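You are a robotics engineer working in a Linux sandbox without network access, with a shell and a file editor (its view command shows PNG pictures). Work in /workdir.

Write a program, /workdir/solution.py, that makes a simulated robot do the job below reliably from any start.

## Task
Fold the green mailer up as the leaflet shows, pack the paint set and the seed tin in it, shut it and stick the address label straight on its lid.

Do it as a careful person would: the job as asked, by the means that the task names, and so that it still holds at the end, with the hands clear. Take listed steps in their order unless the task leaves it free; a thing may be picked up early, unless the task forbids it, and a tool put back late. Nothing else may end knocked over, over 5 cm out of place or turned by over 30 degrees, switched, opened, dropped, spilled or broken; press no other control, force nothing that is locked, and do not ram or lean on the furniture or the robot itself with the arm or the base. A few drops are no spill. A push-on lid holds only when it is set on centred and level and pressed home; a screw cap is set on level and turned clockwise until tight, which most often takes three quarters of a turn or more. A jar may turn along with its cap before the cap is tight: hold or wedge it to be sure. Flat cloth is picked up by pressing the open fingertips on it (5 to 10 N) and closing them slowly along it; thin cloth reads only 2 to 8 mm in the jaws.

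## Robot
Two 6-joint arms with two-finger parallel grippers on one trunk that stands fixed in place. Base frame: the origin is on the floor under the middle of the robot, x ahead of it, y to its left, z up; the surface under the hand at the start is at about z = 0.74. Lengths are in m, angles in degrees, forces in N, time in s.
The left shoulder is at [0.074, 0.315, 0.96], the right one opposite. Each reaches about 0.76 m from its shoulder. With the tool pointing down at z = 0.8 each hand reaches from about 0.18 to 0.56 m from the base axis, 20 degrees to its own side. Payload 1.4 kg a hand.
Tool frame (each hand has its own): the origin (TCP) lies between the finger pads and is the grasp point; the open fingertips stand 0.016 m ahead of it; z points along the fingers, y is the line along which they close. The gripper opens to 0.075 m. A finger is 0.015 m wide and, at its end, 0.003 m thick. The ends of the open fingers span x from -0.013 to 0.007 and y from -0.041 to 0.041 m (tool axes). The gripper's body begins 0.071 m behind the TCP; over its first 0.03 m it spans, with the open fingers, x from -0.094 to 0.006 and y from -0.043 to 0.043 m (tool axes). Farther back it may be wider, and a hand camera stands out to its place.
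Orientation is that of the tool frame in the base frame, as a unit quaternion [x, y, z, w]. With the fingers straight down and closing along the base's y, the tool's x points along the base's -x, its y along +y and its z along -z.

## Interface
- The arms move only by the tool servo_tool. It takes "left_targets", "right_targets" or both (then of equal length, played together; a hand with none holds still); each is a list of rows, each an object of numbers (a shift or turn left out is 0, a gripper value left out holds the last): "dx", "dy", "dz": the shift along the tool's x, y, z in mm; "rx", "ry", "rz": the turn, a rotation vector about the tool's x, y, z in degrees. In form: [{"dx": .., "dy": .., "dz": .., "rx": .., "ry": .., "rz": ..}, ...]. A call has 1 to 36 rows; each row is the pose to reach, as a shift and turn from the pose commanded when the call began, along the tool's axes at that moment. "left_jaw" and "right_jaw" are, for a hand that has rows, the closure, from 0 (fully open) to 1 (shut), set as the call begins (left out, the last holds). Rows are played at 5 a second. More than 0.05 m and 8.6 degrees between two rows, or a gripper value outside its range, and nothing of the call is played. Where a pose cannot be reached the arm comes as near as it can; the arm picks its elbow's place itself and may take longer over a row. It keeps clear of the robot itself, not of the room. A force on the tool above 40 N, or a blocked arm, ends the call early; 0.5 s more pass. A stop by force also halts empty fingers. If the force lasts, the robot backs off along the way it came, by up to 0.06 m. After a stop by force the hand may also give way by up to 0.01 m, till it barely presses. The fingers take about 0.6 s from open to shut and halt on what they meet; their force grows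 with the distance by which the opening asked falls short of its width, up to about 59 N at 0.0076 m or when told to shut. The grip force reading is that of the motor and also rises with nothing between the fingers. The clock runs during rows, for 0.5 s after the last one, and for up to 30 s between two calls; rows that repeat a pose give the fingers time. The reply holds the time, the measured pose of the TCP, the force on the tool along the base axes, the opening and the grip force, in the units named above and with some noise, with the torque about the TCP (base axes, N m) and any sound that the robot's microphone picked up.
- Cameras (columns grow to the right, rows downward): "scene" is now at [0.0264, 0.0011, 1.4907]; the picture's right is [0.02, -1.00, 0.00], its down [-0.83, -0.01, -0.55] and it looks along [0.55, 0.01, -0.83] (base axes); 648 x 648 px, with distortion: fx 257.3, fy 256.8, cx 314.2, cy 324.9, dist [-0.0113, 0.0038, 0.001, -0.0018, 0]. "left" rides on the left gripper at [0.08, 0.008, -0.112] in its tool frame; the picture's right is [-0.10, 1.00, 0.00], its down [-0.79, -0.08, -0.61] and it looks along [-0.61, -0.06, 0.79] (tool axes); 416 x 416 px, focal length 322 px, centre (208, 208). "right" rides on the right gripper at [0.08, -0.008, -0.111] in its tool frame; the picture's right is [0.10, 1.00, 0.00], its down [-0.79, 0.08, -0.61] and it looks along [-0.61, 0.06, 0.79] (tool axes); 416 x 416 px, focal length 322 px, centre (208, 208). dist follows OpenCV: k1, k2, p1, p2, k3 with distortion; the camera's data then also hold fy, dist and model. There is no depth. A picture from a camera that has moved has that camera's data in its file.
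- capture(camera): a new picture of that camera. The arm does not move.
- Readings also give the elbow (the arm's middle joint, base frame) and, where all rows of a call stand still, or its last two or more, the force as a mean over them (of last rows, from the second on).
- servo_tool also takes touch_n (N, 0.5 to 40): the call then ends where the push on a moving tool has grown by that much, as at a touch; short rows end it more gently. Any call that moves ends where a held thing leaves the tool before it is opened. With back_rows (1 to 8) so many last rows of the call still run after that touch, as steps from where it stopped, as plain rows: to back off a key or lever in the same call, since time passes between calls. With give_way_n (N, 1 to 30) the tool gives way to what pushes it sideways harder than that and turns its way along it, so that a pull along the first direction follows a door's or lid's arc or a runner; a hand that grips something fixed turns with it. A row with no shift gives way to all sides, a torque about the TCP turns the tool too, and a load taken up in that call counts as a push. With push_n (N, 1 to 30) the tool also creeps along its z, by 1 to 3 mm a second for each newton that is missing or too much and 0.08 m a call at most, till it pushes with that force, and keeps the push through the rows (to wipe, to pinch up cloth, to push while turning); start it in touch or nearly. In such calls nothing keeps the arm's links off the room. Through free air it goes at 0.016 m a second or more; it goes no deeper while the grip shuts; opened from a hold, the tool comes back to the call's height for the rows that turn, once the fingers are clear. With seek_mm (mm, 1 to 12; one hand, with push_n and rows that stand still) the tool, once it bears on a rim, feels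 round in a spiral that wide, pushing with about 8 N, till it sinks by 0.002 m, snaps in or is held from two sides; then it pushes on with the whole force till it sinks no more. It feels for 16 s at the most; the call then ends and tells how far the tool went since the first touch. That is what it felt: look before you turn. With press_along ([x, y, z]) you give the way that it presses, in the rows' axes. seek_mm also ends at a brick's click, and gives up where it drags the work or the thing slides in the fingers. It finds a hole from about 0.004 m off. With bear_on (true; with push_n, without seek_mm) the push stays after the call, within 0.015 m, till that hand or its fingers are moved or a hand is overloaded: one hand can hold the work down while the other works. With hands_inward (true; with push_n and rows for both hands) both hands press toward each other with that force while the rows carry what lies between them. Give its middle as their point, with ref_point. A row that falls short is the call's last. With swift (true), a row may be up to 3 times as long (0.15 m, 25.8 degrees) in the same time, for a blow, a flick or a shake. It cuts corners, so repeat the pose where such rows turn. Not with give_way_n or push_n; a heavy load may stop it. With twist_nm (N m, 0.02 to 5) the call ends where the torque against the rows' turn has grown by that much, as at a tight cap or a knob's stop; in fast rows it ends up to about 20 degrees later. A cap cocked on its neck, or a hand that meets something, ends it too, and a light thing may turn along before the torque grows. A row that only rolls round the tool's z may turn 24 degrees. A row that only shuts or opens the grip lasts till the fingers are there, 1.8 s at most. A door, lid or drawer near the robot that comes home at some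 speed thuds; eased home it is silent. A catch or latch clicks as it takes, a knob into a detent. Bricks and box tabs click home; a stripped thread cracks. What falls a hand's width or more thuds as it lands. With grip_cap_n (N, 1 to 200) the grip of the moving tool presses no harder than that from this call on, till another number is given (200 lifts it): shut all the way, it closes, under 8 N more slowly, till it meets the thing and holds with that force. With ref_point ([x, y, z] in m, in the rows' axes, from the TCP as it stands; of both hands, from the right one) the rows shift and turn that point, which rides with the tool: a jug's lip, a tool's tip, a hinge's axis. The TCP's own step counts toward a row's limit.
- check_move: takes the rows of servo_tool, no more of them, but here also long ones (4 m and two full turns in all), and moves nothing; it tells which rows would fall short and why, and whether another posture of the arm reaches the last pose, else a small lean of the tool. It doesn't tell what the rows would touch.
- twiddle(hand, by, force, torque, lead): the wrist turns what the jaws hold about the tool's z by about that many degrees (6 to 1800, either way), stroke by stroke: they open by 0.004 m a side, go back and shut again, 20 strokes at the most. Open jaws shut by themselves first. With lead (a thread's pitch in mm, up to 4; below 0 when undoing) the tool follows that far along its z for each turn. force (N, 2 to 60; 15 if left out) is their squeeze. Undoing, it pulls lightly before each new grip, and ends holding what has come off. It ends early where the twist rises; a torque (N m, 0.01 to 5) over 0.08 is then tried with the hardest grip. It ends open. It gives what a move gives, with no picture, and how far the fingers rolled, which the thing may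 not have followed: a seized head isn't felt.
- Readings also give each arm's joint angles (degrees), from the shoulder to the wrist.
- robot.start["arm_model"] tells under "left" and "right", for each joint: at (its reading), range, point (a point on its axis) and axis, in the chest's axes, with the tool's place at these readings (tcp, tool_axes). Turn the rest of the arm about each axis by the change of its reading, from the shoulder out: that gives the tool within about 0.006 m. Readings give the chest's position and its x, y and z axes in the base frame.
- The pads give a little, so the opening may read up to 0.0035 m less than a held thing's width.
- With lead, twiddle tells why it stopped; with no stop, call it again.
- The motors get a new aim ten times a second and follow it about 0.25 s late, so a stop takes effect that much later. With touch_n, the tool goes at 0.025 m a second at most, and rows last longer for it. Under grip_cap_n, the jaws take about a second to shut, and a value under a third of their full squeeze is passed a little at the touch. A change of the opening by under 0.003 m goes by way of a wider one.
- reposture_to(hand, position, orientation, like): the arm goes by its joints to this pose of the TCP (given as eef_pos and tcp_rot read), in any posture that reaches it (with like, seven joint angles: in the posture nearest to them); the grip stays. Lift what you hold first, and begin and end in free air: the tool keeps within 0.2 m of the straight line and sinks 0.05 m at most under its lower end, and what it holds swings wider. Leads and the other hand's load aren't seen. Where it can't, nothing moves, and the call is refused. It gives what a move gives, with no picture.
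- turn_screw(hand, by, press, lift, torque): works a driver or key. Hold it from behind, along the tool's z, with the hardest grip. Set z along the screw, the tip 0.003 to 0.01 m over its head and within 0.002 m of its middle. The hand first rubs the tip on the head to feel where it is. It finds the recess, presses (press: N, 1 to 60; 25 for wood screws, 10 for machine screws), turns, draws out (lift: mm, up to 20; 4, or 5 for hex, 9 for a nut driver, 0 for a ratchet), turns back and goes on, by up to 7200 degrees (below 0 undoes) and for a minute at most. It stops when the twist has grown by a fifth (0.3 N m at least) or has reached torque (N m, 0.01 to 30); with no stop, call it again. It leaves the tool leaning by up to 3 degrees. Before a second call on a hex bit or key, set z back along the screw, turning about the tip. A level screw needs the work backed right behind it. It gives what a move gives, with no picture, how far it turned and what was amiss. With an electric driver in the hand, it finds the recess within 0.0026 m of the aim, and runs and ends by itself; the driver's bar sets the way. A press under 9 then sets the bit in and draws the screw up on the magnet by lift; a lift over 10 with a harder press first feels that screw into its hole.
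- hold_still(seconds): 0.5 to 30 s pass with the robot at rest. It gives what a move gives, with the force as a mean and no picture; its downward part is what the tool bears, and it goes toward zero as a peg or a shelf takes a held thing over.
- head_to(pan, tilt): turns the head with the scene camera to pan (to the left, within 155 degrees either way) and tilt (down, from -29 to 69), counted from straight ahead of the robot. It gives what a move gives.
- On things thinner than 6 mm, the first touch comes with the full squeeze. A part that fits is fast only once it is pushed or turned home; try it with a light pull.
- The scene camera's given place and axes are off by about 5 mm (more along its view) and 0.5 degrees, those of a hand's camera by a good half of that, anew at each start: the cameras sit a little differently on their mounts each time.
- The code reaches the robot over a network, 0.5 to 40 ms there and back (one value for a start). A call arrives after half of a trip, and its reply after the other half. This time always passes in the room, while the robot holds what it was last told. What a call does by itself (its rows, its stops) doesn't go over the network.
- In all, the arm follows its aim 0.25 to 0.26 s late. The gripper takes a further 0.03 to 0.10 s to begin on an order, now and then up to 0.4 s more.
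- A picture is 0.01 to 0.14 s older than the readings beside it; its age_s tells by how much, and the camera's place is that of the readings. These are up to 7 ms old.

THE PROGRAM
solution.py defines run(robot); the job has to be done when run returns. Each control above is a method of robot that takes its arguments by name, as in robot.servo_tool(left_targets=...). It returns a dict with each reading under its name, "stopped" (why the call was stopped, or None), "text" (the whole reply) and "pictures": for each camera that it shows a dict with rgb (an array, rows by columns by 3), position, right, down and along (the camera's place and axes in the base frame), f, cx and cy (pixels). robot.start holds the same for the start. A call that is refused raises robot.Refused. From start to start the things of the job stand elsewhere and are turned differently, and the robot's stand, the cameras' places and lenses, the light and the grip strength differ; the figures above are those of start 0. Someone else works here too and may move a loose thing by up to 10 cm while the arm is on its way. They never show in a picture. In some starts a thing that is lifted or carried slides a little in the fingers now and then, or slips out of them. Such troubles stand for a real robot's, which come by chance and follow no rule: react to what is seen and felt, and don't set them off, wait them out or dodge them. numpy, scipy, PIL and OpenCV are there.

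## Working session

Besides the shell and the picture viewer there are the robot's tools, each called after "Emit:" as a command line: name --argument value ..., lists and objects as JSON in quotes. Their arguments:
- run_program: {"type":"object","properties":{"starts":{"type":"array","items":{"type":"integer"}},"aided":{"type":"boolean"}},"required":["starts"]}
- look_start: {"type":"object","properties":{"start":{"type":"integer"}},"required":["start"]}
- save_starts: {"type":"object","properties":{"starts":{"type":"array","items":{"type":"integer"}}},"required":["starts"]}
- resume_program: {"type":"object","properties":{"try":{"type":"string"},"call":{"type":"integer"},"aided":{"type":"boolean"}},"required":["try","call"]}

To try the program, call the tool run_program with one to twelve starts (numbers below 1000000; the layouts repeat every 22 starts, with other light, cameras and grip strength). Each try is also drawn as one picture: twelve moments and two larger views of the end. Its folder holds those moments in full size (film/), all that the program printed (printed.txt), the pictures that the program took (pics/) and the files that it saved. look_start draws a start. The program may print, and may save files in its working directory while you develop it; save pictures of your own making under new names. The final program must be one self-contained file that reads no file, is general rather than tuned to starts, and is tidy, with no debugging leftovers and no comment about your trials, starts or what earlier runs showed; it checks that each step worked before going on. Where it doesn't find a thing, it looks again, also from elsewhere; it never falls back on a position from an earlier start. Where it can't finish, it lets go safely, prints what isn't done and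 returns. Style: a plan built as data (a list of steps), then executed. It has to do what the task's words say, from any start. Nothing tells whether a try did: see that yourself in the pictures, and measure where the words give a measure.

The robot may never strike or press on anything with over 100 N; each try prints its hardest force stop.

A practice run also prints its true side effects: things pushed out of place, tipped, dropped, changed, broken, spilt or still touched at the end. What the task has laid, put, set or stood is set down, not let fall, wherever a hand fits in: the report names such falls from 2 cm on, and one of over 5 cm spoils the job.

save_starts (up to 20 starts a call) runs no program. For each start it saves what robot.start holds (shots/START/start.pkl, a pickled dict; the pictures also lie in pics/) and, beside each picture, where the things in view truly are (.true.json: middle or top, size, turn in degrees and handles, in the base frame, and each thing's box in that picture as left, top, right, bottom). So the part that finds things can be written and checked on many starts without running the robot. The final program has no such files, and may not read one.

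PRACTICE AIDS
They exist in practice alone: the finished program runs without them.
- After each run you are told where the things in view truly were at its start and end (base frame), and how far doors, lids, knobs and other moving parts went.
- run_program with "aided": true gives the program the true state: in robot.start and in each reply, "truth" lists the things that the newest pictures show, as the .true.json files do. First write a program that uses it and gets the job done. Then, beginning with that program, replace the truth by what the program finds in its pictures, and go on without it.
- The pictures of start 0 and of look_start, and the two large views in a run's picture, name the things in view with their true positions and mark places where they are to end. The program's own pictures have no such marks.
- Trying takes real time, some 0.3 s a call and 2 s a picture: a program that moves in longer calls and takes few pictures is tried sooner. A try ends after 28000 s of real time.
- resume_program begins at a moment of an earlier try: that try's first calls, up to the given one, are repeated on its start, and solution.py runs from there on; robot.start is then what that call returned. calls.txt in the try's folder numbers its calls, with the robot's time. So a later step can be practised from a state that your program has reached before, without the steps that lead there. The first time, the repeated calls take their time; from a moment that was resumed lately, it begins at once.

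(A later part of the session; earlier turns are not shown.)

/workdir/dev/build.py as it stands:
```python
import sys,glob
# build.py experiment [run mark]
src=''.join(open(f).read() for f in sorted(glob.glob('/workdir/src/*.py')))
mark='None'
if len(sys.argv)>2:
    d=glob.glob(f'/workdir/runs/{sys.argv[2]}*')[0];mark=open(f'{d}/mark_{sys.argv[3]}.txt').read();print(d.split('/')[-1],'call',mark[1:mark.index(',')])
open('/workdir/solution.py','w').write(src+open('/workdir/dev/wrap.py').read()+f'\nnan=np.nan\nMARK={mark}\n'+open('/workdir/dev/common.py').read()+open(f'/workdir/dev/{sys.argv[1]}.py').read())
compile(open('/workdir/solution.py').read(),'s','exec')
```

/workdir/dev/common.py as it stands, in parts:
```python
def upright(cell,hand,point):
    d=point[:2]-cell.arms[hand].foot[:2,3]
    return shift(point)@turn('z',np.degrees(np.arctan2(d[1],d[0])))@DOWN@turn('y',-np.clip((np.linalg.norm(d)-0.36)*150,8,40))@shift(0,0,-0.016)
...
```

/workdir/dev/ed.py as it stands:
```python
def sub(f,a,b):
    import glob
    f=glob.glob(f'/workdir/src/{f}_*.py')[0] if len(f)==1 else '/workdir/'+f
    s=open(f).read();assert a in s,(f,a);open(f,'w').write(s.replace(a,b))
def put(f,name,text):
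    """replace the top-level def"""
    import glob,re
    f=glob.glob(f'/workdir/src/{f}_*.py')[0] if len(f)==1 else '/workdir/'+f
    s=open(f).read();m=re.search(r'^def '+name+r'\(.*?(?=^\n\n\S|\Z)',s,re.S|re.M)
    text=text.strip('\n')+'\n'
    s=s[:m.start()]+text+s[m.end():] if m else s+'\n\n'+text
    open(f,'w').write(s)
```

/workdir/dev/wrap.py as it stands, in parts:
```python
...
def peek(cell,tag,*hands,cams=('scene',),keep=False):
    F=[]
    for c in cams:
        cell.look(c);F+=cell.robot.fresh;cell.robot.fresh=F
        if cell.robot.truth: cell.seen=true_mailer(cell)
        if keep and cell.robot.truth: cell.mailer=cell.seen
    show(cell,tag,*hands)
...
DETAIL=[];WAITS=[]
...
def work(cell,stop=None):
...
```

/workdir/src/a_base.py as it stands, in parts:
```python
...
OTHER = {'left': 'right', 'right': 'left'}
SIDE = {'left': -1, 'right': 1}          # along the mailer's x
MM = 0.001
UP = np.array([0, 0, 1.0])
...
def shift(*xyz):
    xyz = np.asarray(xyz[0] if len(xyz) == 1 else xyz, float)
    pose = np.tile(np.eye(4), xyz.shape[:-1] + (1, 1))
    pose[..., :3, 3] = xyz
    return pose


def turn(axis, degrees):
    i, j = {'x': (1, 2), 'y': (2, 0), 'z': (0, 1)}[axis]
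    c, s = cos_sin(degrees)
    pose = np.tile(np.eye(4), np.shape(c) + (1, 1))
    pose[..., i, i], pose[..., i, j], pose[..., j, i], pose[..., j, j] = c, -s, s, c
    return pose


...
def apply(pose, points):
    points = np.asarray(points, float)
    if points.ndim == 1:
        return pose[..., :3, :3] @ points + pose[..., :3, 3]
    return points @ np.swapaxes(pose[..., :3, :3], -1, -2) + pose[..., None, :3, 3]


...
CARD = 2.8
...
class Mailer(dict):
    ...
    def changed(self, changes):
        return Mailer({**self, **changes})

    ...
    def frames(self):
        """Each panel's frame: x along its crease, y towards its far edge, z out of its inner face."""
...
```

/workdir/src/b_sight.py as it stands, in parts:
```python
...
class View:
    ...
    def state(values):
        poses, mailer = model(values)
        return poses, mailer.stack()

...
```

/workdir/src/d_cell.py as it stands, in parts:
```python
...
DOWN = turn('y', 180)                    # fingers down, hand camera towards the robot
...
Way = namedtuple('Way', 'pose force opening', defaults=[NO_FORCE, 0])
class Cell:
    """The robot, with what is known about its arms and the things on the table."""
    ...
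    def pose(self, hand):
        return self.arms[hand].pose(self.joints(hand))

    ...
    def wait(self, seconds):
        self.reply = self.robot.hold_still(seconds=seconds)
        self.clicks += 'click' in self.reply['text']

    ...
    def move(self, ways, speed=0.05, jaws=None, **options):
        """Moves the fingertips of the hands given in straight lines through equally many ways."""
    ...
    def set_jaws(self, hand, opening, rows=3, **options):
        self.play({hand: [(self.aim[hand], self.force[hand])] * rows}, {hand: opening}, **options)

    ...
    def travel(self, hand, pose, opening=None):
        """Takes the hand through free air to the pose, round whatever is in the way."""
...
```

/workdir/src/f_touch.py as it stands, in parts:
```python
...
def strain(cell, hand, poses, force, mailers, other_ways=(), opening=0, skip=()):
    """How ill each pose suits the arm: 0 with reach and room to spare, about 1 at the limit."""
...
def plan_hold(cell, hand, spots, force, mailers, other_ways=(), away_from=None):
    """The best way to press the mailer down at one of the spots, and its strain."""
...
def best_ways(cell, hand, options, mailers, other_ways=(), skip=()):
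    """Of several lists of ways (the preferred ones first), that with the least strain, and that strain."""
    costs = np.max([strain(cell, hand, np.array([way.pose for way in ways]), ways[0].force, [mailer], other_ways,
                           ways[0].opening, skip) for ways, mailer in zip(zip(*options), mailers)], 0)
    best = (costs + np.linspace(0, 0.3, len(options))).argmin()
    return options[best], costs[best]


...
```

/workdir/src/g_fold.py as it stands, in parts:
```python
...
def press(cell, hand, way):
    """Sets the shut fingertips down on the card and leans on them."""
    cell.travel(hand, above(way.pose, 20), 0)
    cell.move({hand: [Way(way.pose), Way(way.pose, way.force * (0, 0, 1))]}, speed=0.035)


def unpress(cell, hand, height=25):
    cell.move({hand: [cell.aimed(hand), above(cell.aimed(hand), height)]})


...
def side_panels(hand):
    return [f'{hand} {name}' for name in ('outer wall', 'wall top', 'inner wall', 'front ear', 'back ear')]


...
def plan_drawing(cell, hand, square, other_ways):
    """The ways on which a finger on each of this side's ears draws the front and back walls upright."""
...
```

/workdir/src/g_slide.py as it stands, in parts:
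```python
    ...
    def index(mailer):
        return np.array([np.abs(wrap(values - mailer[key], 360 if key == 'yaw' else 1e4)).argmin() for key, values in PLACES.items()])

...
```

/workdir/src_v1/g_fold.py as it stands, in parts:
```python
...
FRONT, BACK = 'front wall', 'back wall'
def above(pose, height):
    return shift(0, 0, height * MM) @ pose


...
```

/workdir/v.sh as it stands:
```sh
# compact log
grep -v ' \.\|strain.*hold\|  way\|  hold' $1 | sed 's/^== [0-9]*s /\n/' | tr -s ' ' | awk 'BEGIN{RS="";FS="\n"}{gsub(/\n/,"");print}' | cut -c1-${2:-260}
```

View /workdir/runs/078_start16/film.png

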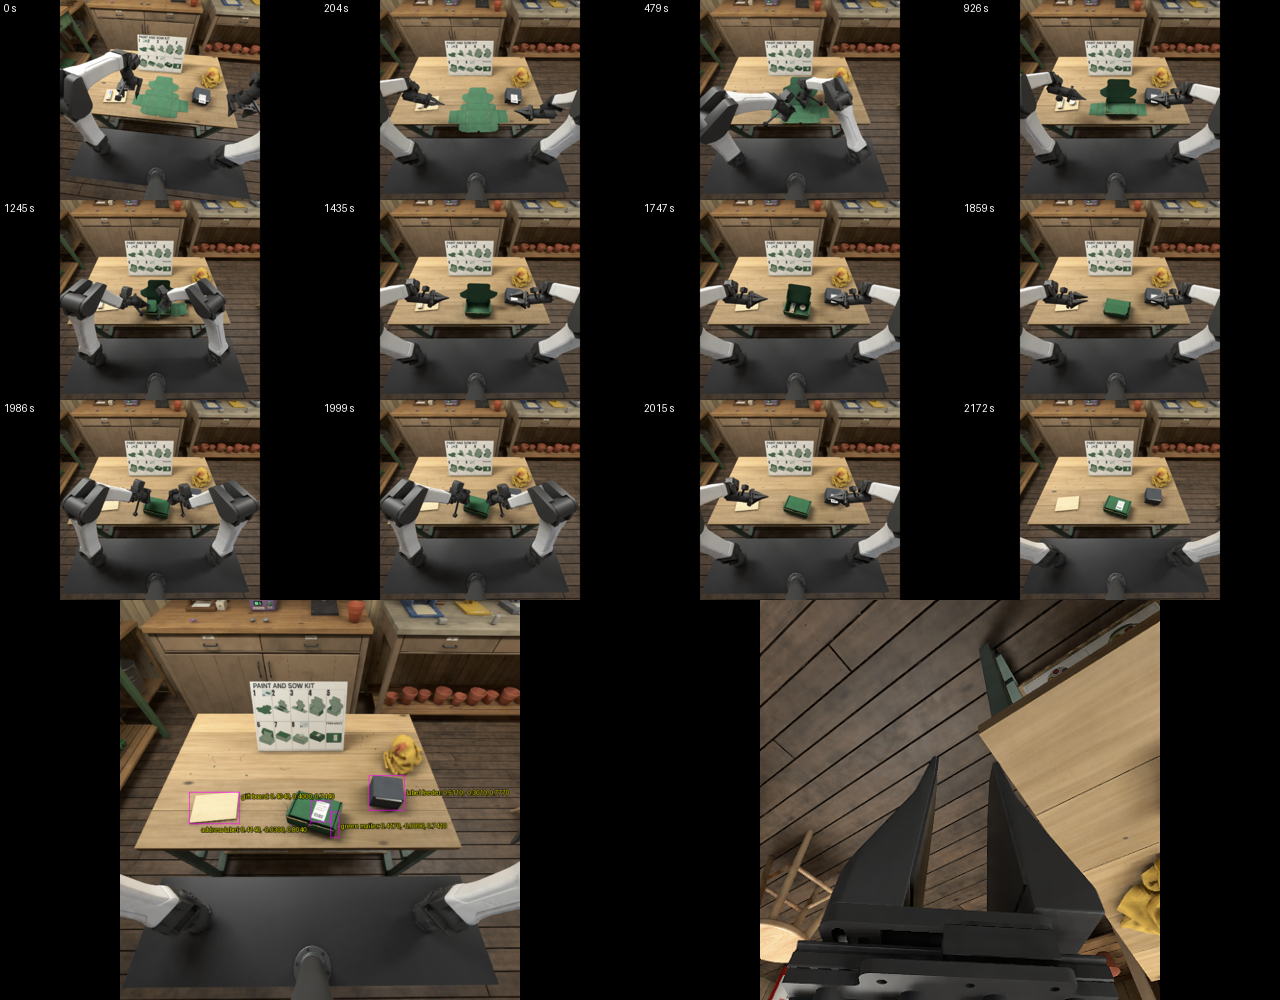

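```bash
cd /workdir && cat > rs.sh <<'E'
# first roll attempts: run hand
for s in $3; do d=runs/$1_start$s; m=$(grep "^== .* roll_side $2" $d/out.txt | head -1 | sed 's/.*#\([0-9]*\) .*/\1/'); echo "### $s"; sh s.sh $1_start$s/../$1_start$s $m 200 2>/dev/null | sed 's/^[0-9]* #[0-9]* *//;s/\.follow //' | grep -v 'unpress r\|unpress l.*w6\|^==' ; done
E
cat > s.sh <<'E'
awk -v m="#$2 " '/^== /{p=index($0,m)>0} p' runs/$1/out.txt | cut -c1-${3:-170}
E
sh rs.sh 078 left "16 11 12 19 21"
```

```text
### 16
  strain 0.3 
.roll_side r[80,0,63] e[1,-2,-3] F[0.2,0.6,-5.1] w58 Ri=22
l[-143,-1,63] e[1,1,0] F[-0.3,-0.3,0.1] w46 Lbe=85 Lo=57 Rbe=86
l[-115,-2,67] e[-1,-1,-1] F[1.4,1.1,-1.6] w46 Lo=77
l[-87,-4,59] e[-1,-3,-4] F[0.3,-0.6,-2.0] w45 Lfe=94 Lbe=95 Lo=91 Lt=57 Li=83
.roll_side r[80,0,58] e[1,0,-1] F[-0.9,0.6,-7.6] w40 F=86 Lfe=90 Lbe=90 Rfe=88
l[-91,-5,47] e[-7,-3,-8] F[-0.7,-0.1,-2.7] w41 F=88 Lt=96 Li=124
l[-91,-2,47] e[-6,-1,-4] F[-1.1,0.7,-3.3] w37 Lt=98 Li=129
l[-92,-1,47] e[-6,1,-1] F[-1.7,0.8,-3.5] w31 y=-7 Li=137 Rfe=84 Rbe=84
l[-92,1,45] e[-5,2,1] F[-0.6,0.7,-2.5] w23 Li=150 Rfe=83 Rbe=82
l[-88,1,44] e[-3,2,3] F[1.3,1.0,-2.3] w21 Li=154
l[-85,5,29] e[-1,6,6] F[0.9,-0.1,-1.7] w27 B=86 Li=156
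.wait l[-88,5,29] e[-4,7,6] F[1.9,1.0,-3.7] w9 r[81,1,55] e[2,1,-4] F[0.1,-0.3,-6.5] w29 x=406 y=-12 lid=-0 Lt=76 Rfe=90 Rbe=86
.unpress l[-84,-1,93] e[0,1,0] F[0.2,-0.3,-0.1] w29 Lt=79 Li=179
  seen F=88 B=85 Lbe=99 Lo=90 Lt=80 Li=187 Ro=3 Ri=22 | Li+8 Rt-6
### 11
  strain 0.4 
.roll_side r[76,0,66] e[0,-4,0] F[-0.0,0.6,-6.3] w58 F=80 B=78 Rbe=94 Ri=25
l[-146,-1,63] e[0,0,1] F[0.5,0.3,-0.6] w46 Lbe=86 Lo=55
l[-114,-4,66] e[1,-2,-2] F[0.4,-0.5,0.1] w46 Lo=79
l[-86,2,67] e[0,3,3] F[0.6,-0.1,-1.9] w46 Lbe=92 Lo=90 Lt=47 Li=68
.roll_side r[77,0,59] e[0,0,0] F[-0.2,0.4,-7.3] w31 Lbe=90 Rfe=90
l[-91,-1,51] e[-6,0,-4] F[-0.4,0.1,-3.8] w42 Lt=91 Li=117
l[-93,0,51] e[-8,2,0] F[-0.5,1.7,-6.3] w37 Lfe=89 Lo=88 Lt=98 Li=130
l[-99,1,44] e[-13,2,-3] F[-3.0,-1.1,-3.2] w33 y=-47 Li=154 Rfe=86 Rbe=89
l[-94,1,45] e[-7,3,1] F[-2.3,-1.0,-0.9] w24 y=-45 Li=153 Rfe=84 Rbe=87
l[-89,1,44] e[-3,3,3] F[0.8,0.4,-1.6] w20 Lt=95 Li=158
l[-86,4,29] e[-2,6,6] F[1.1,0.5,-2.7] w27 F=87 Lo=90 Lt=99 Li=156
.wait l[-84,6,31] e[0,7,8] F[1.2,1.2,-3.6] w9 r[78,2,58] e[1,2,-1] F[-0.3,-0.3,-7.5] w29 y=-55 B=88 lid=1 Lt=76 Rfe=97 Rbe=99
.unpress l[-84,-1,94] e[-1,0,1] F[0.2,-0.1,-0.6] w30 Lt=78 Li=179
  seen y=-55 F=88 B=87 Lfe=94 Lbe=97 Lo=90 Lt=80 Li=187 | Li+8 Rt-7
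### 12
  strain 0.3 
.roll_side r[79,1,64] e[-2,-2,-1] F[1.3,0.1,-4.9] w56 Ri=24
l[-145,0,62] e[1,2,1] F[-0.8,-1.0,1.1] w45 Lbe=85
l[-113,1,69] e[0,2,2] F[0.1,-0.2,-0.2] w45 Lo=74 Lt=41 Li=62
l[-84,-1,61] e[2,1,0] F[-1.6,-2.0,0.1] w45 Lfe=89 Lbe=90 Lo=89 Lt=54 Li=82
.roll_side r[80,2,58] e[0,2,-1] F[0.7,-0.4,-6.8] w35 
l[-91,-2,48] e[-6,0,-7] F[-1.7,-1.7,-1.6] w41 Lo=86 Lt=87 Li=123 Rbe=76
l[-89,-1,49] e[-4,1,-2] F[-0.7,0.2,-2.0] w37 Lo=88 Lt=93 Li=128 Rfe=85
l[-90,1,49] e[-4,3,1] F[-0.8,0.4,-2.2] w31 y=-33 Lt=97 Li=133 Rfe=82 Rbe=72
l[-88,0,47] e[-1,2,3] F[0.6,1.1,-2.5] w27 Li=138
l[-87,1,46] e[-1,3,5] F[1.4,1.9,-3.2] w21 Lo=90 Lt=99 Li=152
l[-84,6,34] e[0,7,11] F[1.6,2.3,-4.9] w28 
.wait l[-87,8,34] e[-3,9,12] F[1.2,0.8,-3.3] w15 r[83,2,57] e[2,2,-2] F[0.2,-0.9,-6.8] w30 y=-35 F=88 B=88 lid=1 Lt=76 Li=169 Rfe=83 Rbe=73
.unpress l[-86,-4,89] e[-2,-2,-3] F[0.0,-0.2,1.0] w30 x=430 y=-32 yaw=-91 tilt=6 Lo=82 Lt=57 Li=111 Rfe=86 Ro=6
  seen F=85 B=82 Lfe=97 Lbe=106 Lt=80 Li=111 | Lfe+11 Lbe+21 Lt+23
  seen Lfe=91 Lt=32 Ri=27 | Lfe+5 Lbe+23 Lt-25
  FAILED
### 19
  strain 0.3 
.roll_side r[80,3,68] e[1,0,-1] F[-0.2,0.3,-5.7] w75 Rbe=90
l[-143,-1,65] e[1,1,1] F[-1.1,-1.3,1.1] w44 Lo=58
l[-117,1,72] e[0,3,2] F[-0.7,-1.1,1.1] w45 Lo=76
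l[-86,5,73] e[2,6,7] F[-0.3,-0.7,-0.4] w45 Lfe=90 Lbe=90 Lo=89 Lt=40 Li=60
.roll_side r[78,4,64] e[-1,4,5] F[0.3,-0.7,-8.6] w48 Rfe=86 Rbe=95
l[-88,1,56] e[-4,3,1] F[-0.1,0.3,-4.6] w41 Lfe=95 Lo=90 Lt=68 Li=104 Rbe=92
l[-91,2,53] e[-6,3,2] F[-0.1,2.2,-7.6] w37 Lt=70 Li=123
l[-95,2,48] e[-9,3,1] F[-2.9,1.1,-6.7] w31 Lfe=89 Lo=88 Lt=68 Li=149
l[-96,3,47] e[-9,4,3] F[-2.6,1.2,-4.8] w24 y=-4 Lt=66 Li=156 Rfe=79 Rbe=84
l[-91,4,44] e[-5,5,4] F[1.3,-0.3,-1.5] w21 y=-1 Lfe=92 Lo=90 Rfe=76 Rbe=80
l[-87,6,29] e[-3,8,6] F[1.5,-0.3,-2.1] w28 Lt=64
.wait l[-94,6,28] e[-11,7,5] F[2.5,-0.2,-2.6] w8 r[79,3,58] e[0,3,-1] F[0.4,-0.4,-7.2] w29 F=82 B=90 Lfe=90 Li=180
.unpress l[-84,0,94] e[0,1,1] F[0.3,0.3,-0.4] w29 yaw=-88 tilt=2 lid=-1 Li=131 Rfe=78 Rbe=83 Ro=2
  seen y=-1 F=83 B=87 Lfe=96 Lbe=81 Lo=90 Lt=80 Li=131 Rfe=78 Rbe=80 | Lfe+7 Lt+17
  seen Lfe=82 Lt=32 | Lfe-8 Lt-31
  FAILED
### 21
  strain 0.3 
.roll_side r[80,-1,65] e[0,-3,-1] F[0.3,0.4,-5.6] w59 Rfe=86 Rbe=88 Ri=17
l[-146,-1,63] e[1,0,1] F[1.0,1.1,-1.0] w44 Lbe=88 Lo=55
l[-114,-5,65] e[1,-3,-3] F[1.9,1.0,-2.1] w44 Lo=82
l[-86,-5,59] e[0,-4,-4] F[0.7,0.2,-2.8] w44 Lfe=94 Lbe=96 Lo=91 Lt=53 Li=86
.roll_side r[80,0,60] e[0,0,1] F[-0.3,0.1,-8.0] w38 Lfe=91 Lbe=91
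l[-92,-5,48] e[-7,-4,-7] F[0.2,1.0,-4.6] w42 Lfe=89 Lbe=89 Lo=89 Lt=87 Li=125 Rfe=88
l[-95,-4,44] e[-10,-3,-6] F[-1.4,0.7,-4.7] w37 Lt=98 Li=142
l[-97,-3,43] e[-11,-2,-4] F[-2.0,0.8,-4.4] w33 y=-49 Li=150 Rfe=83 Rbe=84
l[-94,-2,42] e[-7,0,-2] F[-1.7,0.2,-1.9] w24 x=409 y=-45 Rfe=79 Rbe=80
l[-92,-2,41] e[-6,0,0] F[1.2,0.8,-1.5] w20 Li=159
l[-87,3,29] e[-4,4,6] F[1.5,1.1,-3.3] w28 F=87 Lo=90 Li=156
.wait l[-90,5,29] e[-6,6,6] F[1.9,0.9,-3.4] w8 r[81,2,57] e[1,2,-2] F[0.5,-1.0,-7.1] w29 x=411 y=-52 B=86 Lt=70 Li=180 Rfe=88 Rbe=86
.unpress l[-85,-3,93] e[-2,-1,0] F[0.3,0.7,-0.6] w30 Lfe=87 Lo=53 Lt=54 Li=116
  seen F=84 B=82 Lfe=94 Lt=80 Li=118 Rbe=83 | Lfe+7 Lt+26
  seen Lfe=99 Lbe=90 Lt=32 | Lfe+12 Lt-22
  FAILED
```

```bash
cd /workdir && for f in $(grep -l 'sound.*click' runs/*/out.txt runs/*/printed.txt 2>/dev/null); do echo "## $f"; grep -B2 -A1 'sound.*click' $f | cut -c1-190; done | tail -70
```

```text
## runs/056_start16/out.txt
best 0 0.9 [lean40@180 cam@-0]
   sound 1098.0 heard: click, click
1098 #766 p2 l[-66,-3,68] e[-3,-3,-1] F[1.5,0.9,-2.3] w20 x=410 y=10 yaw=-96 F=85 Lfe=90 Lo=90 Lt=82 Li=98 Lw=22 Rfe=89 Rbe=84
## runs/058_start16/out.txt
     misfit Lfe+5 Lt+8 Rfe+6 Rt+14 tuck+5
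best 74 0.18 [lean60@-0 cam@-131]
   sound 1231.2 heard: click, click
1235 #888 ridge r[66,-11,73] e[0,-1,-1] F[0.3,0.4,-12.8] w0 Rt=80 Ri=99
## runs/078_start10/out.txt
  seen y=-34 F=89 B=86 Lfe=95 Lo=91 Lt=80 Li=182 Ro=3 Ri=14 | Lfe+5 Rt-6
== 1113s #690 seat_side left 
   sound 1121.9 heard: click, click
1122 #695  .press l[-68,-11,61] e[-3,-3,-3] F[1.1,0.6,-13.0] w0 Lt=87
## runs/078_start11/out.txt
  seen y=-55 F=88 B=87 Lfe=94 Lbe=97 Lo=90 Lt=80 Li=187 | Li+8 Rt-7
== 1194s #758 seat_side left 
   sound 1202.4 heard: click, click
1202 #763  .press l[-67,-4,64] e[-3,-1,-3] F[0.7,0.0,-13.2] w0 Lt=94
--
  seen y=-49 Rfe=96 Rbe=94 Ro=90 Rt=80 Ri=180 | Rfe+7 Lt-7
== 1329s #888 seat_side right 
   sound 1337.5 heard: click, click
1338 #893  .press r[66,-9,63] e[1,-1,-1] F[-0.5,0.5,-12.7] w0 Ro=90 Rt=91
## runs/078_start15/out.txt
  seen F=84 B=82 Lfe=91 Lo=91 Lt=80 Li=180 Rbe=80 Ri=18 | Lt+9
== 1224s #778 seat_side left 
   sound 1232.9 heard: click, click
1233 #783  .press l[-64,-6,66] e[0,-3,-1] F[-0.0,0.3,-12.4] w0 Lo=90 Lt=80
## runs/078_start16/out.txt
  seen F=88 B=85 Lbe=99 Lo=90 Lt=80 Li=187 Ro=3 Ri=22 | Li+8 Rt-6
== 1308s #809 seat_side left 
   sound 1316.6 heard: click, click
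1317 #814  .press l[-66,-9,60] e[-1,-2,-4] F[-0.6,-0.2,-11.6] w0 Lt=92
--
  seen y=-8 B=89 lid=-5 Rfe=95 Rbe=93 Ro=90 Rt=80 Ri=188 | Rfe+6 Ri+9 Lt-7 lid-5
== 1435s #935 seat_side right 
   sound 1443.0 heard: click, click
1443 #940  .press r[66,-8,61] e[2,-3,-3] F[0.1,0.5,-11.7] w0 Rt=89
```

```bash
cd /workdir && for s in 0 1 4 7 10 11 12 15 16 19 21; do echo "### $s"; awk '/^== /{p=index($0,"roll_side")>0; if(p)h=$3" "$5} p&&/\.wait/{w=$0; getline; while(!match($0,"unpress")) getline; print h; print w; print $0}' runs/078_start$s/out.txt | sed 's/^[0-9]* #[0-9]* *//;s/ e\[[^]]*\] F\[[^]]*\]//g;s/[LR][fb]e=[0-9-]* *//g' | paste - - - | cut -c1-200 | head -3; done
```

```text
### 0
#699 left	.wait l[-85,5,28] w9 r[79,2,56] w29 x=401 y=34 B=86 Lt=70 Li=180 	.unpress l[-84,-2,93] w29 Li=178
#991 right	.wait l[-67,0,69] w30 r[92,1,25] w8 B=84 Ro=90 Ri=180	.unpress r[83,0,95] w29 Ro=51 Rt=38 Ri=105
#1049 right	.wait l[-62,3,70] w32 r[165,-29,12] w0 x=395 y=57 F=86 B=86 lid=-1 Lt=43 Ro=39 Rt=18 Ri=85	.unpress r[90,-4,110] w30 Ro=51
### 1
#910 left	.wait l[-88,3,27] w8 r[77,5,58] w29 y=49 Lo=90 Lt=69 Li=180 	.unpress l[-84,0,95] w30 Lo=54 Lt=45 Li=111
#1011 left	.wait l[-89,-2,25] w8 r[82,6,57] w29 Lo=90 Lt=61 Li=180	.unpress l[-87,-4,91] w30 tilt=2 Lo=60 Lt=34 Li=104 Ro=2
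#1083 left	.wait l[-89,5,62] w8 r[85,4,55] w29 B=91 Lo=90 Lt=-32 Li=127 Lw=23 	.unpress l[-87,-4,120] w30 tilt=3 Lo=68 Lt=6 Li=111 Lw=27 Ro=3
### 4
#807 left	.wait l[-92,2,28] w8 r[79,2,55] w29 lid=-0 Lt=58 Li=180 Lw=18	.unpress l[-83,-3,93] w30 tilt=2 Lt=36 Li=118 Lw=16 Ro=2
#920 left	.wait l[-89,-2,54] w29 r[82,1,55] w27 Lo=81 Lt=-22 Li=116	   stop 1418.3 stopped in row 8 (left hand): the held thing left the tool; the commanded pose is now the  ['roll_side', 'unpress']
#974 left	.wait l[-105,0,25] w8 r[83,0,54] w29 y=59 Lt=58 Li=179	.unpress l[-87,-4,90] w30 y=61 tilt=16 F=86 B=87 Lo=87 Lt=37 Li=145 Ro=16
### 7
#791 left	.wait l[-90,6,30] w8 r[80,2,56] w28 x=405 y=-4 B=89 Lt=70 Li=180 	.unpress l[-84,-2,93] w29 Lo=57 Lt=55 Li=116
#893 left	.wait l[-92,3,56] w27 r[81,2,56] w29 F=91 Lo=83 Lt=-16 Li=120	   stop 1383.8 stopped in row 9 (left hand): the held thing left the tool; the commanded pose is now the  ['roll_side', 'unpress
#981 left	.wait l[-82,6,28] w8 r[80,2,55] w29 x=412 Lo=90 Lt=58 Li=180 	.unpress l[-82,-3,94] w30 Lo=57 Lt=18 Li=100
### 10
#632 left	.wait l[-90,2,28] w8 r[79,2,57] w28 x=398 y=-36 B=88 Lt=72 Li=180 	.unpress l[-84,-1,93] w29 lid=-1 Lt=77
#786 right	.wait l[-36,-4,4] w0 r[86,-4,55] w14 Ro=88 Rt=53 Ri=158	.unpress r[84,-2,122] w30 Ro=50 Rt=46 Ri=108
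#829 right	.wait l[-36,-3,4] w0 r[87,7,62] w9 Ro=90 Rt=-7 Ri=142	.unpress r[85,-1,119] w30 Ro=52 Rt=6 Ri=95
### 11
#700 left	.wait l[-84,6,31] w9 r[78,2,58] w29 y=-55 B=88 lid=1 Lt=76 	.unpress l[-84,-1,94] w30 Lt=78 Li=179
#827 right	.wait l[-36,0,7] w0 r[83,5,28] w9 Lt=91 Rt=74 Ri=180	.unpress r[84,-1,94] w29 Rt=77
### 12
#668 left	.wait l[-87,8,34] w15 r[83,2,57] w30 y=-35 F=88 B=88 lid=1 Lt=76 Li=169 	.unpress l[-86,-4,89] w30 x=430 y=-32 yaw=-91 tilt=6 Lo=82 Lt=57 Li=111 Ro=6
#726 left	.wait l[-82,30,68] w6 r[82,3,58] w31 y=-43 B=89 lid=-8 Lo=90 Lt=20 Li=157 Lw=56 	.unpress l[-83,0,93] w29 x=434 yaw=-93 B=91 lid=-1 Lo=62 Lt=30 Li=113 Lw=30 
#784 left	.wait l[-85,3,28] w0 r[86,4,57] w31 Lo=13 Lt=50 Li=167	.unpress l[-87,-7,85] w30 x=442 Lo=21 Lt=28 Li=110
### 15
#718 left	.wait l[-89,2,26] w9 r[79,1,57] w29 y=32 B=83 lid=-0 Lt=71 	.unpress l[-83,0,94] w30 Li=179
#884 right	.wait l[-35,0,6] w0 r[87,2,26] w9 Rt=66 Ri=180	.unpress r[84,-1,94] w29 Ro=52 Rt=48 Ri=115
#943 right	.wait l[-37,4,6] w0 r[86,8,65] w9 y=12 yaw=-109 F=91 Ro=91 Rt=-31 Ri=108	.unpress r[86,-1,122] w30 F=90 Ro=52 Rt=4 Ri=82
### 16
#749 left	.wait l[-88,5,29] w9 r[81,1,55] w29 x=406 y=-12 lid=-0 Lt=76 	.unpress l[-84,-1,93] w29 Lt=79 Li=179
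#878 right	.wait l[-35,-2,5] w0 r[83,6,29] w9 F=87 Rt=71 Ri=180	.unpress r[83,1,94] w30 Rt=76
### 19
#673 left	.wait l[-94,6,28] w8 r[79,3,58] w29 F=82 B=90 Li=180	.unpress l[-84,0,94] w29 yaw=-88 tilt=2 lid=-1 Li=131 Ro=2
#784 left	.wait l[-89,4,56] w19 r[83,3,57] w30 B=92 Lo=87 Lt=-27 Li=119	.unpress l[-88,-1,117] w30 Lo=74 Lt=9 Li=111
#833 left	.wait l[-104,-12,8] w0 r[88,1,49] w30 B=92 Lo=3 Lt=10 Li=113	.unpress l[-89,-5,83] w30 x=415 y=-83 F=88 B=88 Lo=27 Lt=4 Li=91 
### 21
#726 left	.wait l[-90,5,29] w8 r[81,2,57] w29 x=411 y=-52 B=86 Lt=70 Li=180 	.unpress l[-85,-3,93] w30 Lo=53 Lt=54 Li=116
#784 left	.wait l[-79,7,31] w0 r[83,1,58] w29 Lo=13	.unpress l[-85,-4,89] w30 Lo=17 Li=122
#848 left	.wait l[-84,6,32] w8 r[81,-2,57] w30 F=86 Lo=86 Lt=69 	.unpress l[-84,0,95] w30 Lt=76
```

```bash
cd /workdir && f(){ echo "### $1 $2"; sh s.sh 078_start$1 $2 200 | sed 's/^[0-9]* #[0-9]* *//;s/\.follow //' | grep -v 'unpress [rl].*w0\|^=='; }; f 7 893; f 21 784; f 10 786; f 15 884
```

```text
### 7 893
  strain 0.6 
.roll_side r[81,2,60] e[2,1,-2] F[-0.4,-0.2,-5.5] w44 B=84
l[-99,-2,68] e[-1,-1,-4] F[-0.9,-1.4,1.5] w45 Lbe=86 Lo=71 Li=115
l[-120,-2,69] e[0,-1,-2] F[-0.6,-0.9,0.8] w44 Lbe=84 Lo=57
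l[-92,-1,67] e[-3,1,-1] F[1.2,0.7,-0.9] w44 Lbe=87 Lo=77
.roll_side r[80,2,57] e[1,1,-3] F[0.3,-0.4,-6.8] w31 
l[-92,-1,55] e[-8,1,0] F[2.9,4.5,-10.0] w41 Lfe=89 Lo=72 Lt=42 Li=118 Rfe=90
l[-94,2,55] e[-9,4,5] F[-1.3,4.6,-13.7] w37 yaw=-94 Lfe=91 Lbe=90 Lo=74 Lt=25 Rbe=88
.wait l[-92,3,56] e[-7,4,5] F[-1.9,3.3,-12.5] w27 r[81,2,56] e[2,2,-3] F[0.6,-1.1,-6.7] w29 F=91 Lo=83 Lt=-16 Li=120
   stop 1383.8 stopped in row 9 (left hand): the held thing left the tool; the commanded pose is now the  ['roll_side', 'unpress']
.unpress l[-82,-2,123] e[3,0,3] F[0.3,1.3,-1.4] w30 x=407 y=-13 F=86 Lfe=87 Lo=57 Lt=11 Li=93 Rfe=87 Rbe=86
.unpress r[80,-2,81] e[1,-3,-4] F[0.5,0.1,1.7] w30 F=84 Lbe=84
  seen x=407 y=-13 lid=-3 Lfe=94 Lbe=87 Lo=51 Lt=80 Li=95 | tuck+5 Lfe+6 Lo-6 Lt+69
  seen Lbe=11 Lt=32 Li=175 | Lfe+8 Lbe-74 Li+82 Lt+21
  FAILED
### 21 784
  strain 0.3 
.roll_side r[81,-2,62] e[0,-3,-1] F[0.0,0.3,-5.7] w46 B=82 lid=-0 Rfe=86 Rbe=86
l[-127,1,52] e[1,3,4] F[-0.0,-0.2,-0.8] w45 Lt=56
l[-109,4,53] e[-2,6,5] F[0.6,0.2,-3.0] w45 Lbe=102 Lo=59
l[-94,9,52] e[-5,10,11] F[1.4,2.1,-6.4] w45 Lfe=104 Lbe=128 Lo=71 Li=114 Rbe=88
.roll_side r[82,-1,57] e[2,-1,-2] F[-0.1,-0.2,-6.7] w29 Lfe=88 Li=116
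   stop 1290.0 stopped in row 3 (left hand): the held thing left the tool; the commanded pose is now the  ['roll_side', 'follow']
l[-90,6,60] e[-6,7,5] F[1.3,1.1,-6.5] w41 x=415 y=-67 Lbe=93 Lo=60 Lt=50 Rfe=83 Rbe=85
l[-92,11,60] e[-7,13,9] F[-1.6,-0.1,-8.1] w37 Lbe=102 Lo=64
l[-121,21,58] e[-35,22,11] F[0.6,-0.7,-10.1] w31 F=85 Lbe=80 Lo=46 Lt=70
l[-133,-16,21] e[-46,-14,-23] F[1.5,-0.1,-0.1] w24 B=84 Lbe=88 Lo=1 Lt=82 Li=169
l[-98,-6,35] e[-12,-5,-6] F[1.6,0.6,-0.1] w21 Lfe=112 Lbe=94 Lo=16 Lt=76 Li=163
l[-83,6,30] e[0,7,7] F[1.1,0.5,-2.4] w28 Lfe=139 Lbe=90 Lo=11 Lt=78 Li=166
.wait l[-79,7,31] e[5,9,8] F[0.1,-0.6,-1.2] w0 r[83,1,58] e[3,1,-1] F[-0.9,0.1,-7.3] w29 Lfe=122 Lbe=92 Lo=13
.unpress l[-85,-4,89] e[-1,-2,-4] F[0.1,-0.2,0.8] w30 Lfe=87 Lbe=88 Lo=17 Li=122
.unpress r[80,-3,82] e[0,-3,-2] F[0.7,-0.2,1.2] w30 F=83
  seen x=414 y=-67 Lfe=89 Lo=16 Lt=80 Ri=15 | Lt+23
  seen Lo=20 Lt=32 Li=132 | Li+10 Lt-25
  FAILED
### 10 786
  strain 1.3 
.press l[-36,-4,4] e[-1,-4,-3] F[-1.0,-0.3,-9.4] w0 x=397 y=-5 yaw=-83
r[150,-3,59] e[-2,-2,1] F[0.3,-0.2,0.2] w45 
r[114,-3,68] e[0,-1,0] F[-0.7,-0.2,-1.0] w45 Ro=68 Rt=48 Ri=61
r[86,-5,60] e[0,-4,-3] F[-0.2,-0.5,-2.0] w45 Rbe=89 Ro=83 Rt=71 Ri=89
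r[88,-5,55] e[3,-4,0] F[-1.2,2.4,-7.1] w41 Rt=86 Ri=111
r[90,-4,54] e[5,-3,3] F[0.5,5.1,-13.8] w38 Rt=71 Ri=126
.wait l[-36,-4,4] e[-1,-4,-3] F[-1.3,-0.4,-9.1] w0 r[86,-4,55] e[1,-2,4] F[1.9,3.6,-11.2] w14 Ro=88 Rt=53 Ri=158
.unpress r[84,-2,122] e[-1,-1,1] F[0.0,-0.1,0.2] w30 Ro=50 Rt=46 Ri=108
  seen x=396 y=-5 Lw=24 Rt=80 Ri=107 | Rt+34
  seen Ro=50 Rt=32 | Rt-14
  FAILED
### 15 884
  strain 1.3 
.press l[-36,1,7] e[-1,1,-1] F[0.2,-1.3,-8.4] w0 y=-0
r[146,-1,63] e[0,0,2] F[-3.9,1.9,-3.4] w45 
r[115,-3,66] e[1,-2,-2] F[-3.2,0.6,-3.6] w45 Rbe=85 Ro=67 Rt=50 Ri=72
r[89,-3,58] e[3,-2,-5] F[-0.9,0.2,-3.0] w45 Rbe=88 Ro=85 Rt=64 Ri=91
r[89,-3,53] e[4,-2,-3] F[0.2,0.6,-5.6] w41 Rfe=96 Ro=87 Rt=77 Ri=112
r[93,-2,47] e[8,-1,-4] F[2.0,0.5,-6.5] w38 Rfe=89 Rt=81 Ri=139
r[98,-2,42] e[11,-1,-6] F[4.6,-0.2,-3.7] w31 Ro=89 Rt=88 Ri=165
r[93,-2,43] e[6,-1,-2] F[3.9,-0.1,-2.0] w24 
r[83,-1,44] e[-3,0,2] F[0.6,0.7,-0.5] w21 Rt=86 Ri=157
r[79,1,27] e[-5,2,3] F[0.5,-0.0,-0.8] w28 
.wait l[-35,0,6] e[0,0,-2] F[-0.1,-1.1,-8.4] w0 r[87,2,26] e[3,3,3] F[-0.9,-0.1,-1.9] w9 Rt=66 Ri=180
.unpress r[84,-1,94] e[0,0,1] F[0.0,0.1,-0.6] w29 Ro=52 Rt=48 Ri=115
  seen y=1 Rfe=104 Rbe=101 Rt=80 Ri=117 | Rbe+19 Rt+32
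  seen Rfe=98 Rbe=30 Rt=32 | Rbe-52 Rt-16
  FAILED
```

```bash
cd /workdir && python3 - <<'E'
import sys;sys.path.insert(0,'dev')
from ed import *
put('src/g_fold.py','roll_side','''
def plan_rolling(cell, hand):
    """The ways on which the outer fingertip holds the side against the ears while the inner one
    rolls the inner wall down; the mailer's last state; the strain."""
    s, mailer, names = SIDE[hand], cell.mailer, side_panels(hand)[:3]
    outer, *rest = np.clip([mailer[name] for name in names], (48, 0, 0), (75, 50, 115))
    # the three creases; the outer fingertip's height on the wall, its gap and the opening (mm);
    # the outward lean; the inward and downward push
    stages = [((outer, *rest), 48, 45, 45, 48, 0, 0), ((77, *rest), 48, 6, 45, 48, 1.8, 0),
              ((91, 45, 72), 48, 0, 40, 44, 3.2, 1.5), ((91, 65, 104), 47, 0, 33, 32, 2.4, 4),
              ((91, 80, 122), 46, 0, 28, 22, 2, 4.5), ((90, 93, 140), 45, 0, 23, 13, 2, 4),
              ((90, 98, 155), 43, 0, 19, 6, 2, 3), ((90, 98, 158), 33, 0, 23, 2, 2, 2),
              ((90, 98, 158), 21, 0, 28, -1, 2, 1.5)]
    states = [mailer.changed({FRONT: 90, BACK: 90, **dict(zip(names, row[0]))}) for row in stages]

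    def way(wall, tilt, height, gap, opening, lean, inward, down):
        tip = shift(apply(wall, (0, height * MM, -CARD / 2 * MM))) @ turn('z', mailer['yaw']) @ shift(s * gap * MM, 0, 0)
        return Way(tip @ turn('y', s * lean) @ shift(-s * opening / 2 * MM, 0, 0) @ turn('z', 90) @ DOWN
                   @ turn('y', -tilt) @ shift(0, 0, -16 * MM), wall[:3, 2] * inward - UP * down, opening)

    options = [[way(state.frames()[names[0]], tilt, *row[1:]) for state, row in zip(states, stages)] for tilt in range(25, 51, 5)]
    return *best_ways(cell, hand, options, states, skip=side_panels(hand)), states[-1]


def roll_side(cell, hand):
    """While the far side is still loose, the other hand draws the front and back walls upright.
    The squeeze is eased before the fingers open, so that the tabs settle on their slots."""
    s, other = SIDE[hand], OTHER[hand]
    ways, worst, square = plan_rolling(cell, hand)
    loose = cell.mailer[other + ' inner wall'] < 150
    if loose:
        (spread, drawn), cost = plan_drawing(cell, other, square, ways[-3:])
        yield max(worst, cost)
        cell.travel(other, above(spread.pose, 15), spread.opening)
        cell.move({other: [spread, Way(spread.pose, drawn.force * 0.8)]}, speed=0.025)
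    else:
        hold, cost = plan_hold(cell, other, [(-s * 50, 0), (-s * 35, 0)], -10 * UP, [square], ways[-3:])
        yield max(worst, cost)
        press(cell, other, hold)
    cell.clicks = 0
    cell.travel(hand, ways[0].pose, ways[0].opening)
    for way, draw, dwell in zip(ways[1:], (0, 4, 16, 0, 0, 0, 0, 0), (0, 0, 0, 0, 0, 25, 0, 0)):
        cell.move({hand: [way]}, jaws={hand: way.opening}, grip_cap_n=20)
        if loose and draw:
            cell.move({other: [drawn] * 3}, jaws={other: drawn.opening - draw}, grip_cap_n=8)
        if dwell:
            cell.wait(dwell)
    cell.set_jaws(hand, 0, 6, grip_cap_n=20)
    cell.move({hand: [Way(above(way.pose, -depth), way.force) for depth in (0, 0, 6, 12, 12)]}, 0.02, {hand: 0}, grip_cap_n=4)
    cell.move({hand: [Way(cell.pose(hand))]}, grip_cap_n=2)
    cell.set_jaws(hand, 30, grip_cap_n=60)
    unpress(cell, hand, 70)
    unpress(cell, other)
''')
E
cat > dev/r1.py <<'E'
_sj=Cell.set_jaws
def sj(s,h,*a,**k):
    _sj(s,h,*a,**k);peek(s,' .jaws',h,cams=[h])
Cell.set_jaws=sj
def main(cell):
    DETAIL.extend(['roll_side','seat_side'])
    work(cell,stop="right side's tabs")
E
python3 dev/build.py r1 078_start21 726;  OMP_NUM_THREADS=1 timeout 100 python3 dev/fake.py 2>&1 | head -30 | cut -c1-150
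```

```text
078_start21 call 726
== 0s #726 roll_side left 
  strain 0.3 
4 #731  .roll_side r[91,-11,38] e[11,-13,-28] F[0.7,0.2,0.8] w59 
10 #736  .roll_side l[-87,-1,77] e[11,1,11] F[-0.5,-0.5,0.4] w45 
11 #739  .roll_side l[-68,-11,65] e[13,-10,1] F[-0.1,-0.2,0.2] w40 
12 #742  .roll_side r[93,-15,25] e[13,-15,-34] F[1.0,-0.1,1.0] w30 
13 #745  .roll_side l[-79,-22,41] e[1,-21,-18] F[0.8,0.7,-1.1] w33 
15 #748  .roll_side r[93,-15,25] e[13,-15,-34] F[1.0,-0.1,1.0] w18 
15 #751  .roll_side l[-83,-24,34] e[-2,-22,-20] F[0.8,0.9,-1.5] w28 
16 #754  .roll_side l[-83,-21,31] e[1,-19,-19] F[-0.3,-0.7,1.3] w23 
17 #757  .roll_side l[-79,-14,34] e[7,-13,-12] F[-0.1,-0.4,0.8] w19 
42 #761  .wait l[-79,-14,34] e[7,-13,-12] F[-0.1,-0.4,0.8] w19 r[93,-15,25] e[13,-15,-34] F[1.0,-0.1,1.0] w18 
43 #764  .roll_side l[-72,-9,30] e[11,-8,-7] F[-0.0,-0.3,0.6] w23 
44 #767  .roll_side l[-68,-6,20] e[13,-5,-4] F[0.0,-0.3,0.5] w28 
46 #770  .jaws l[-68,-6,20] e[13,-5,-4] F[0.0,-0.3,0.5] w0 
48 #773  .roll_side l[-68,-7,7] e[12,-5,-4] F[-0.1,-0.6,0.7] w0 
49 #776  .roll_side l[-68,-8,5] e[0,-1,-3] F[-0.1,-0.6,0.7] w0 
50 #779  .jaws l[-68,-8,5] e[0,-1,-3] F[-0.1,-0.6,0.7] w30 
52 #782  .unpress l[-67,-6,81] e[1,1,4] F[0.3,0.9,-1.4] w30 
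54 #785  .unpress r[79,1,87] e[-1,1,3] F[0.0,0.1,-0.2] w18 
  seen x=402 y=27 yaw=-85 F=73 B=72 lid=-4 tuck=20 Lfe=34 Lbe=-21 Lo=43 Lt=80 Li=12 Lw=15 Rfe=94 Rbe=-13 Ro=14 Ri=-20 Rw=-11 |
  seen x=431 y=31 yaw=-93 F=10 B=58 lid=31 tuck=2 Lbe=-10 Lo=17 Lt=32 Li=-31 Lw=31 Rfe=2 Rbe=-0 Ro=10 Ri=-15 |
  FAILED
== 61s #792 roll_side left RETRY
  strain 3.1 (1s)
66 #797  .roll_side r[128,-28,3] e[14,-17,-30] F[0.7,0.1,1.0] w75 
72 #802  .roll_side l[-87,-1,75] e[10,1,9] F[-0.6,-0.7,0.3] w45 
73 #805  .roll_side l[-67,-12,62] e[13,-11,-2] F[-0.4,-0.5,0.5] w40 
75 #808  .roll_side r[132,-13,26] e[18,-14,-31] F[-1.0,0.0,-0.9] w75 
76 #811  .roll_side l[-76,-24,38] e[5,-23,-20] F[0.3,0.2,-0.3] w33 
```

```bash
cd /workdir && cat > f.sh <<'E'
r=$1; shift; while [ -n "$1" ]; do echo "### $1 $2"; sh s.sh ${r}_start$1 $2 ${W:-200} | sed 's/^[0-9]* #[0-9]* *//;s/\.follow //' | grep -v 'unpress [rl].*w0 *$\|^=='; shift; shift; done
E
sh v.sh runs/078_start16/out.txt 220 | tail -19; W=420 sh f.sh 078 18 182;  sh f.sh 078 11 968 11 980
```

```text
#749 roll_side left  strain 0.3  seen F=88 B=85 Lbe=99 Lo=90 Lt=80 Li=187 Ro=3 Ri=22 | Li+8 Rt-6
#809 seat_side left  sound 1316.6 heard: click, click
#821 raise_side right  strain 1.2  seen Lbe=90 Lt=84 Li=180 Ro=43 Rt=32 Ri=65 | Lt-7 Rt-13
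#878 roll_side right  strain 1.3  seen y=-8 B=89 lid=-5 Rfe=95 Rbe=93 Ro=90 Rt=80 Ri=188 | Rfe+6 Ri+9 Lt-7 lid-5
#935 seat_side right  sound 1443.0 heard: click, click
#947 locate left seed tin 
#950 pack left seed tin  strain 0.6  seen lid=-1 Rfe=90 Rbe=90 Rt=84 Ri=180 | Lt-7
#986 locate left paint set 
#989 pack left paint set  strain 0.7  seen yaw=-94 B=85 | Lt-7
#1025 fold_wing left  strain 0.9  seen Lw=93 | Lt-7
#1076 fold_wing right  strain 0.6  seen x=398 y=-3 yaw=-101 B=91 Rw=23 | Lt-7 seen | Lt-7 FAILED
#1127 fold_wing right RETRY strain 1.2  seen Rw=95 | Lt-7
#1174 fold_flap left  strain 0.6  seen B=88 lid=3 tuck=48 | Lt-6 Rt-7
#1211 lower_lid left  strain 0.3  seen F=93 B=91 lid=51 | F+7 Lt-6 Rt-7
#1258 tuck_flap left  seen lid=76 tuck=97 | F+7 Lt-6 Rt-7
#1328 press_lid left  seen lid=90 tuck=86 | F+7 Lt-6 Rt-7
#1360 locate_label right 
#1363 stick_label right  strain 0.3 -> slide 430 -10 -90  tow [-61, 9] [61, 9] 2x -> 411 -3 -108 tow [-61, 9] [61, 9] 4x -> 411 -3 -108 seen x=413 yaw=-108 | F+7 B+6 lid-7 Lt-6 Rt-7 seen | F+7 B+6 lid-7 Lt-6 Rt-7
#1455 press_label  strain 0.0  seen | F+7 lid-8 tuck+6 Lt-6 Rt-7ALL DONE 2160 cpu 354
### 18 182
   way3 0.8 [lean70@180 cam@-90] J5:15 Lw#14:5 ap152 sag6
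   way15 1.0 [lean70@180 cam@-90] J5:15 table#21:4 ap151 sag0
prepare strain 1.40 hold [lean20@-60 cam@2] [  0. -73.] push [lean50@-180 cam@-90] [lean70@169 cam@-85] [lean60@167 cam@-78] [lean60@180 cam@-90]
  strain 1.4 -> slide 390 70 -80 (8s)
.tow l[-190,-2,6] e[0,-1,1] F[0.1,0.4,-1.8] w0 r[191,-2,7] e[0,-1,2] F[-0.0,0.1,-1.1] w0 
While trying to crease the front wall: left hand would fall short: row 4, 5, 6 (row 4: the arm would meet the robot's body; short by 0.004 m and 1.0 degrees; no clear posture reaches the last pose from here; it does with the tool turned by [-15.0, 1.0, -2.0] degrees about the base axes)
  at prepare slide tow tow move_ move play
.let_go l[-191,-2,6] e[0,1,1] F[-0.0,0.0,-0.7] w15 
.let_go l[-192,-5,55] e[0,1,-1] F[0.0,-0.1,0.9] w15 
.let_go r[191,-3,7] e[1,-1,1] F[-0.0,-0.0,-0.3] w15 
.let_go r[192,-7,57] e[0,-1,0] F[-0.0,0.2,-0.2] w15 
  seen |
  seen |
  FAILED
### 11 968
.draw_nearer l[-408,204,14] e[2,-13,-17] F[0.1,-1.0,-1.4] w55 
.draw_nearer l[-408,204,43] e[-1,0,-1] F[0.3,-0.3,0.2] w55 
  FAILED
### 11 980
.draw_nearer l[-408,204,13] e[0,-14,-17] F[0.2,-0.7,-1.3] w55 
.draw_nearer l[-409,204,43] e[-1,0,-1] F[0.1,0.1,0.1] w55 
  FAILED
```

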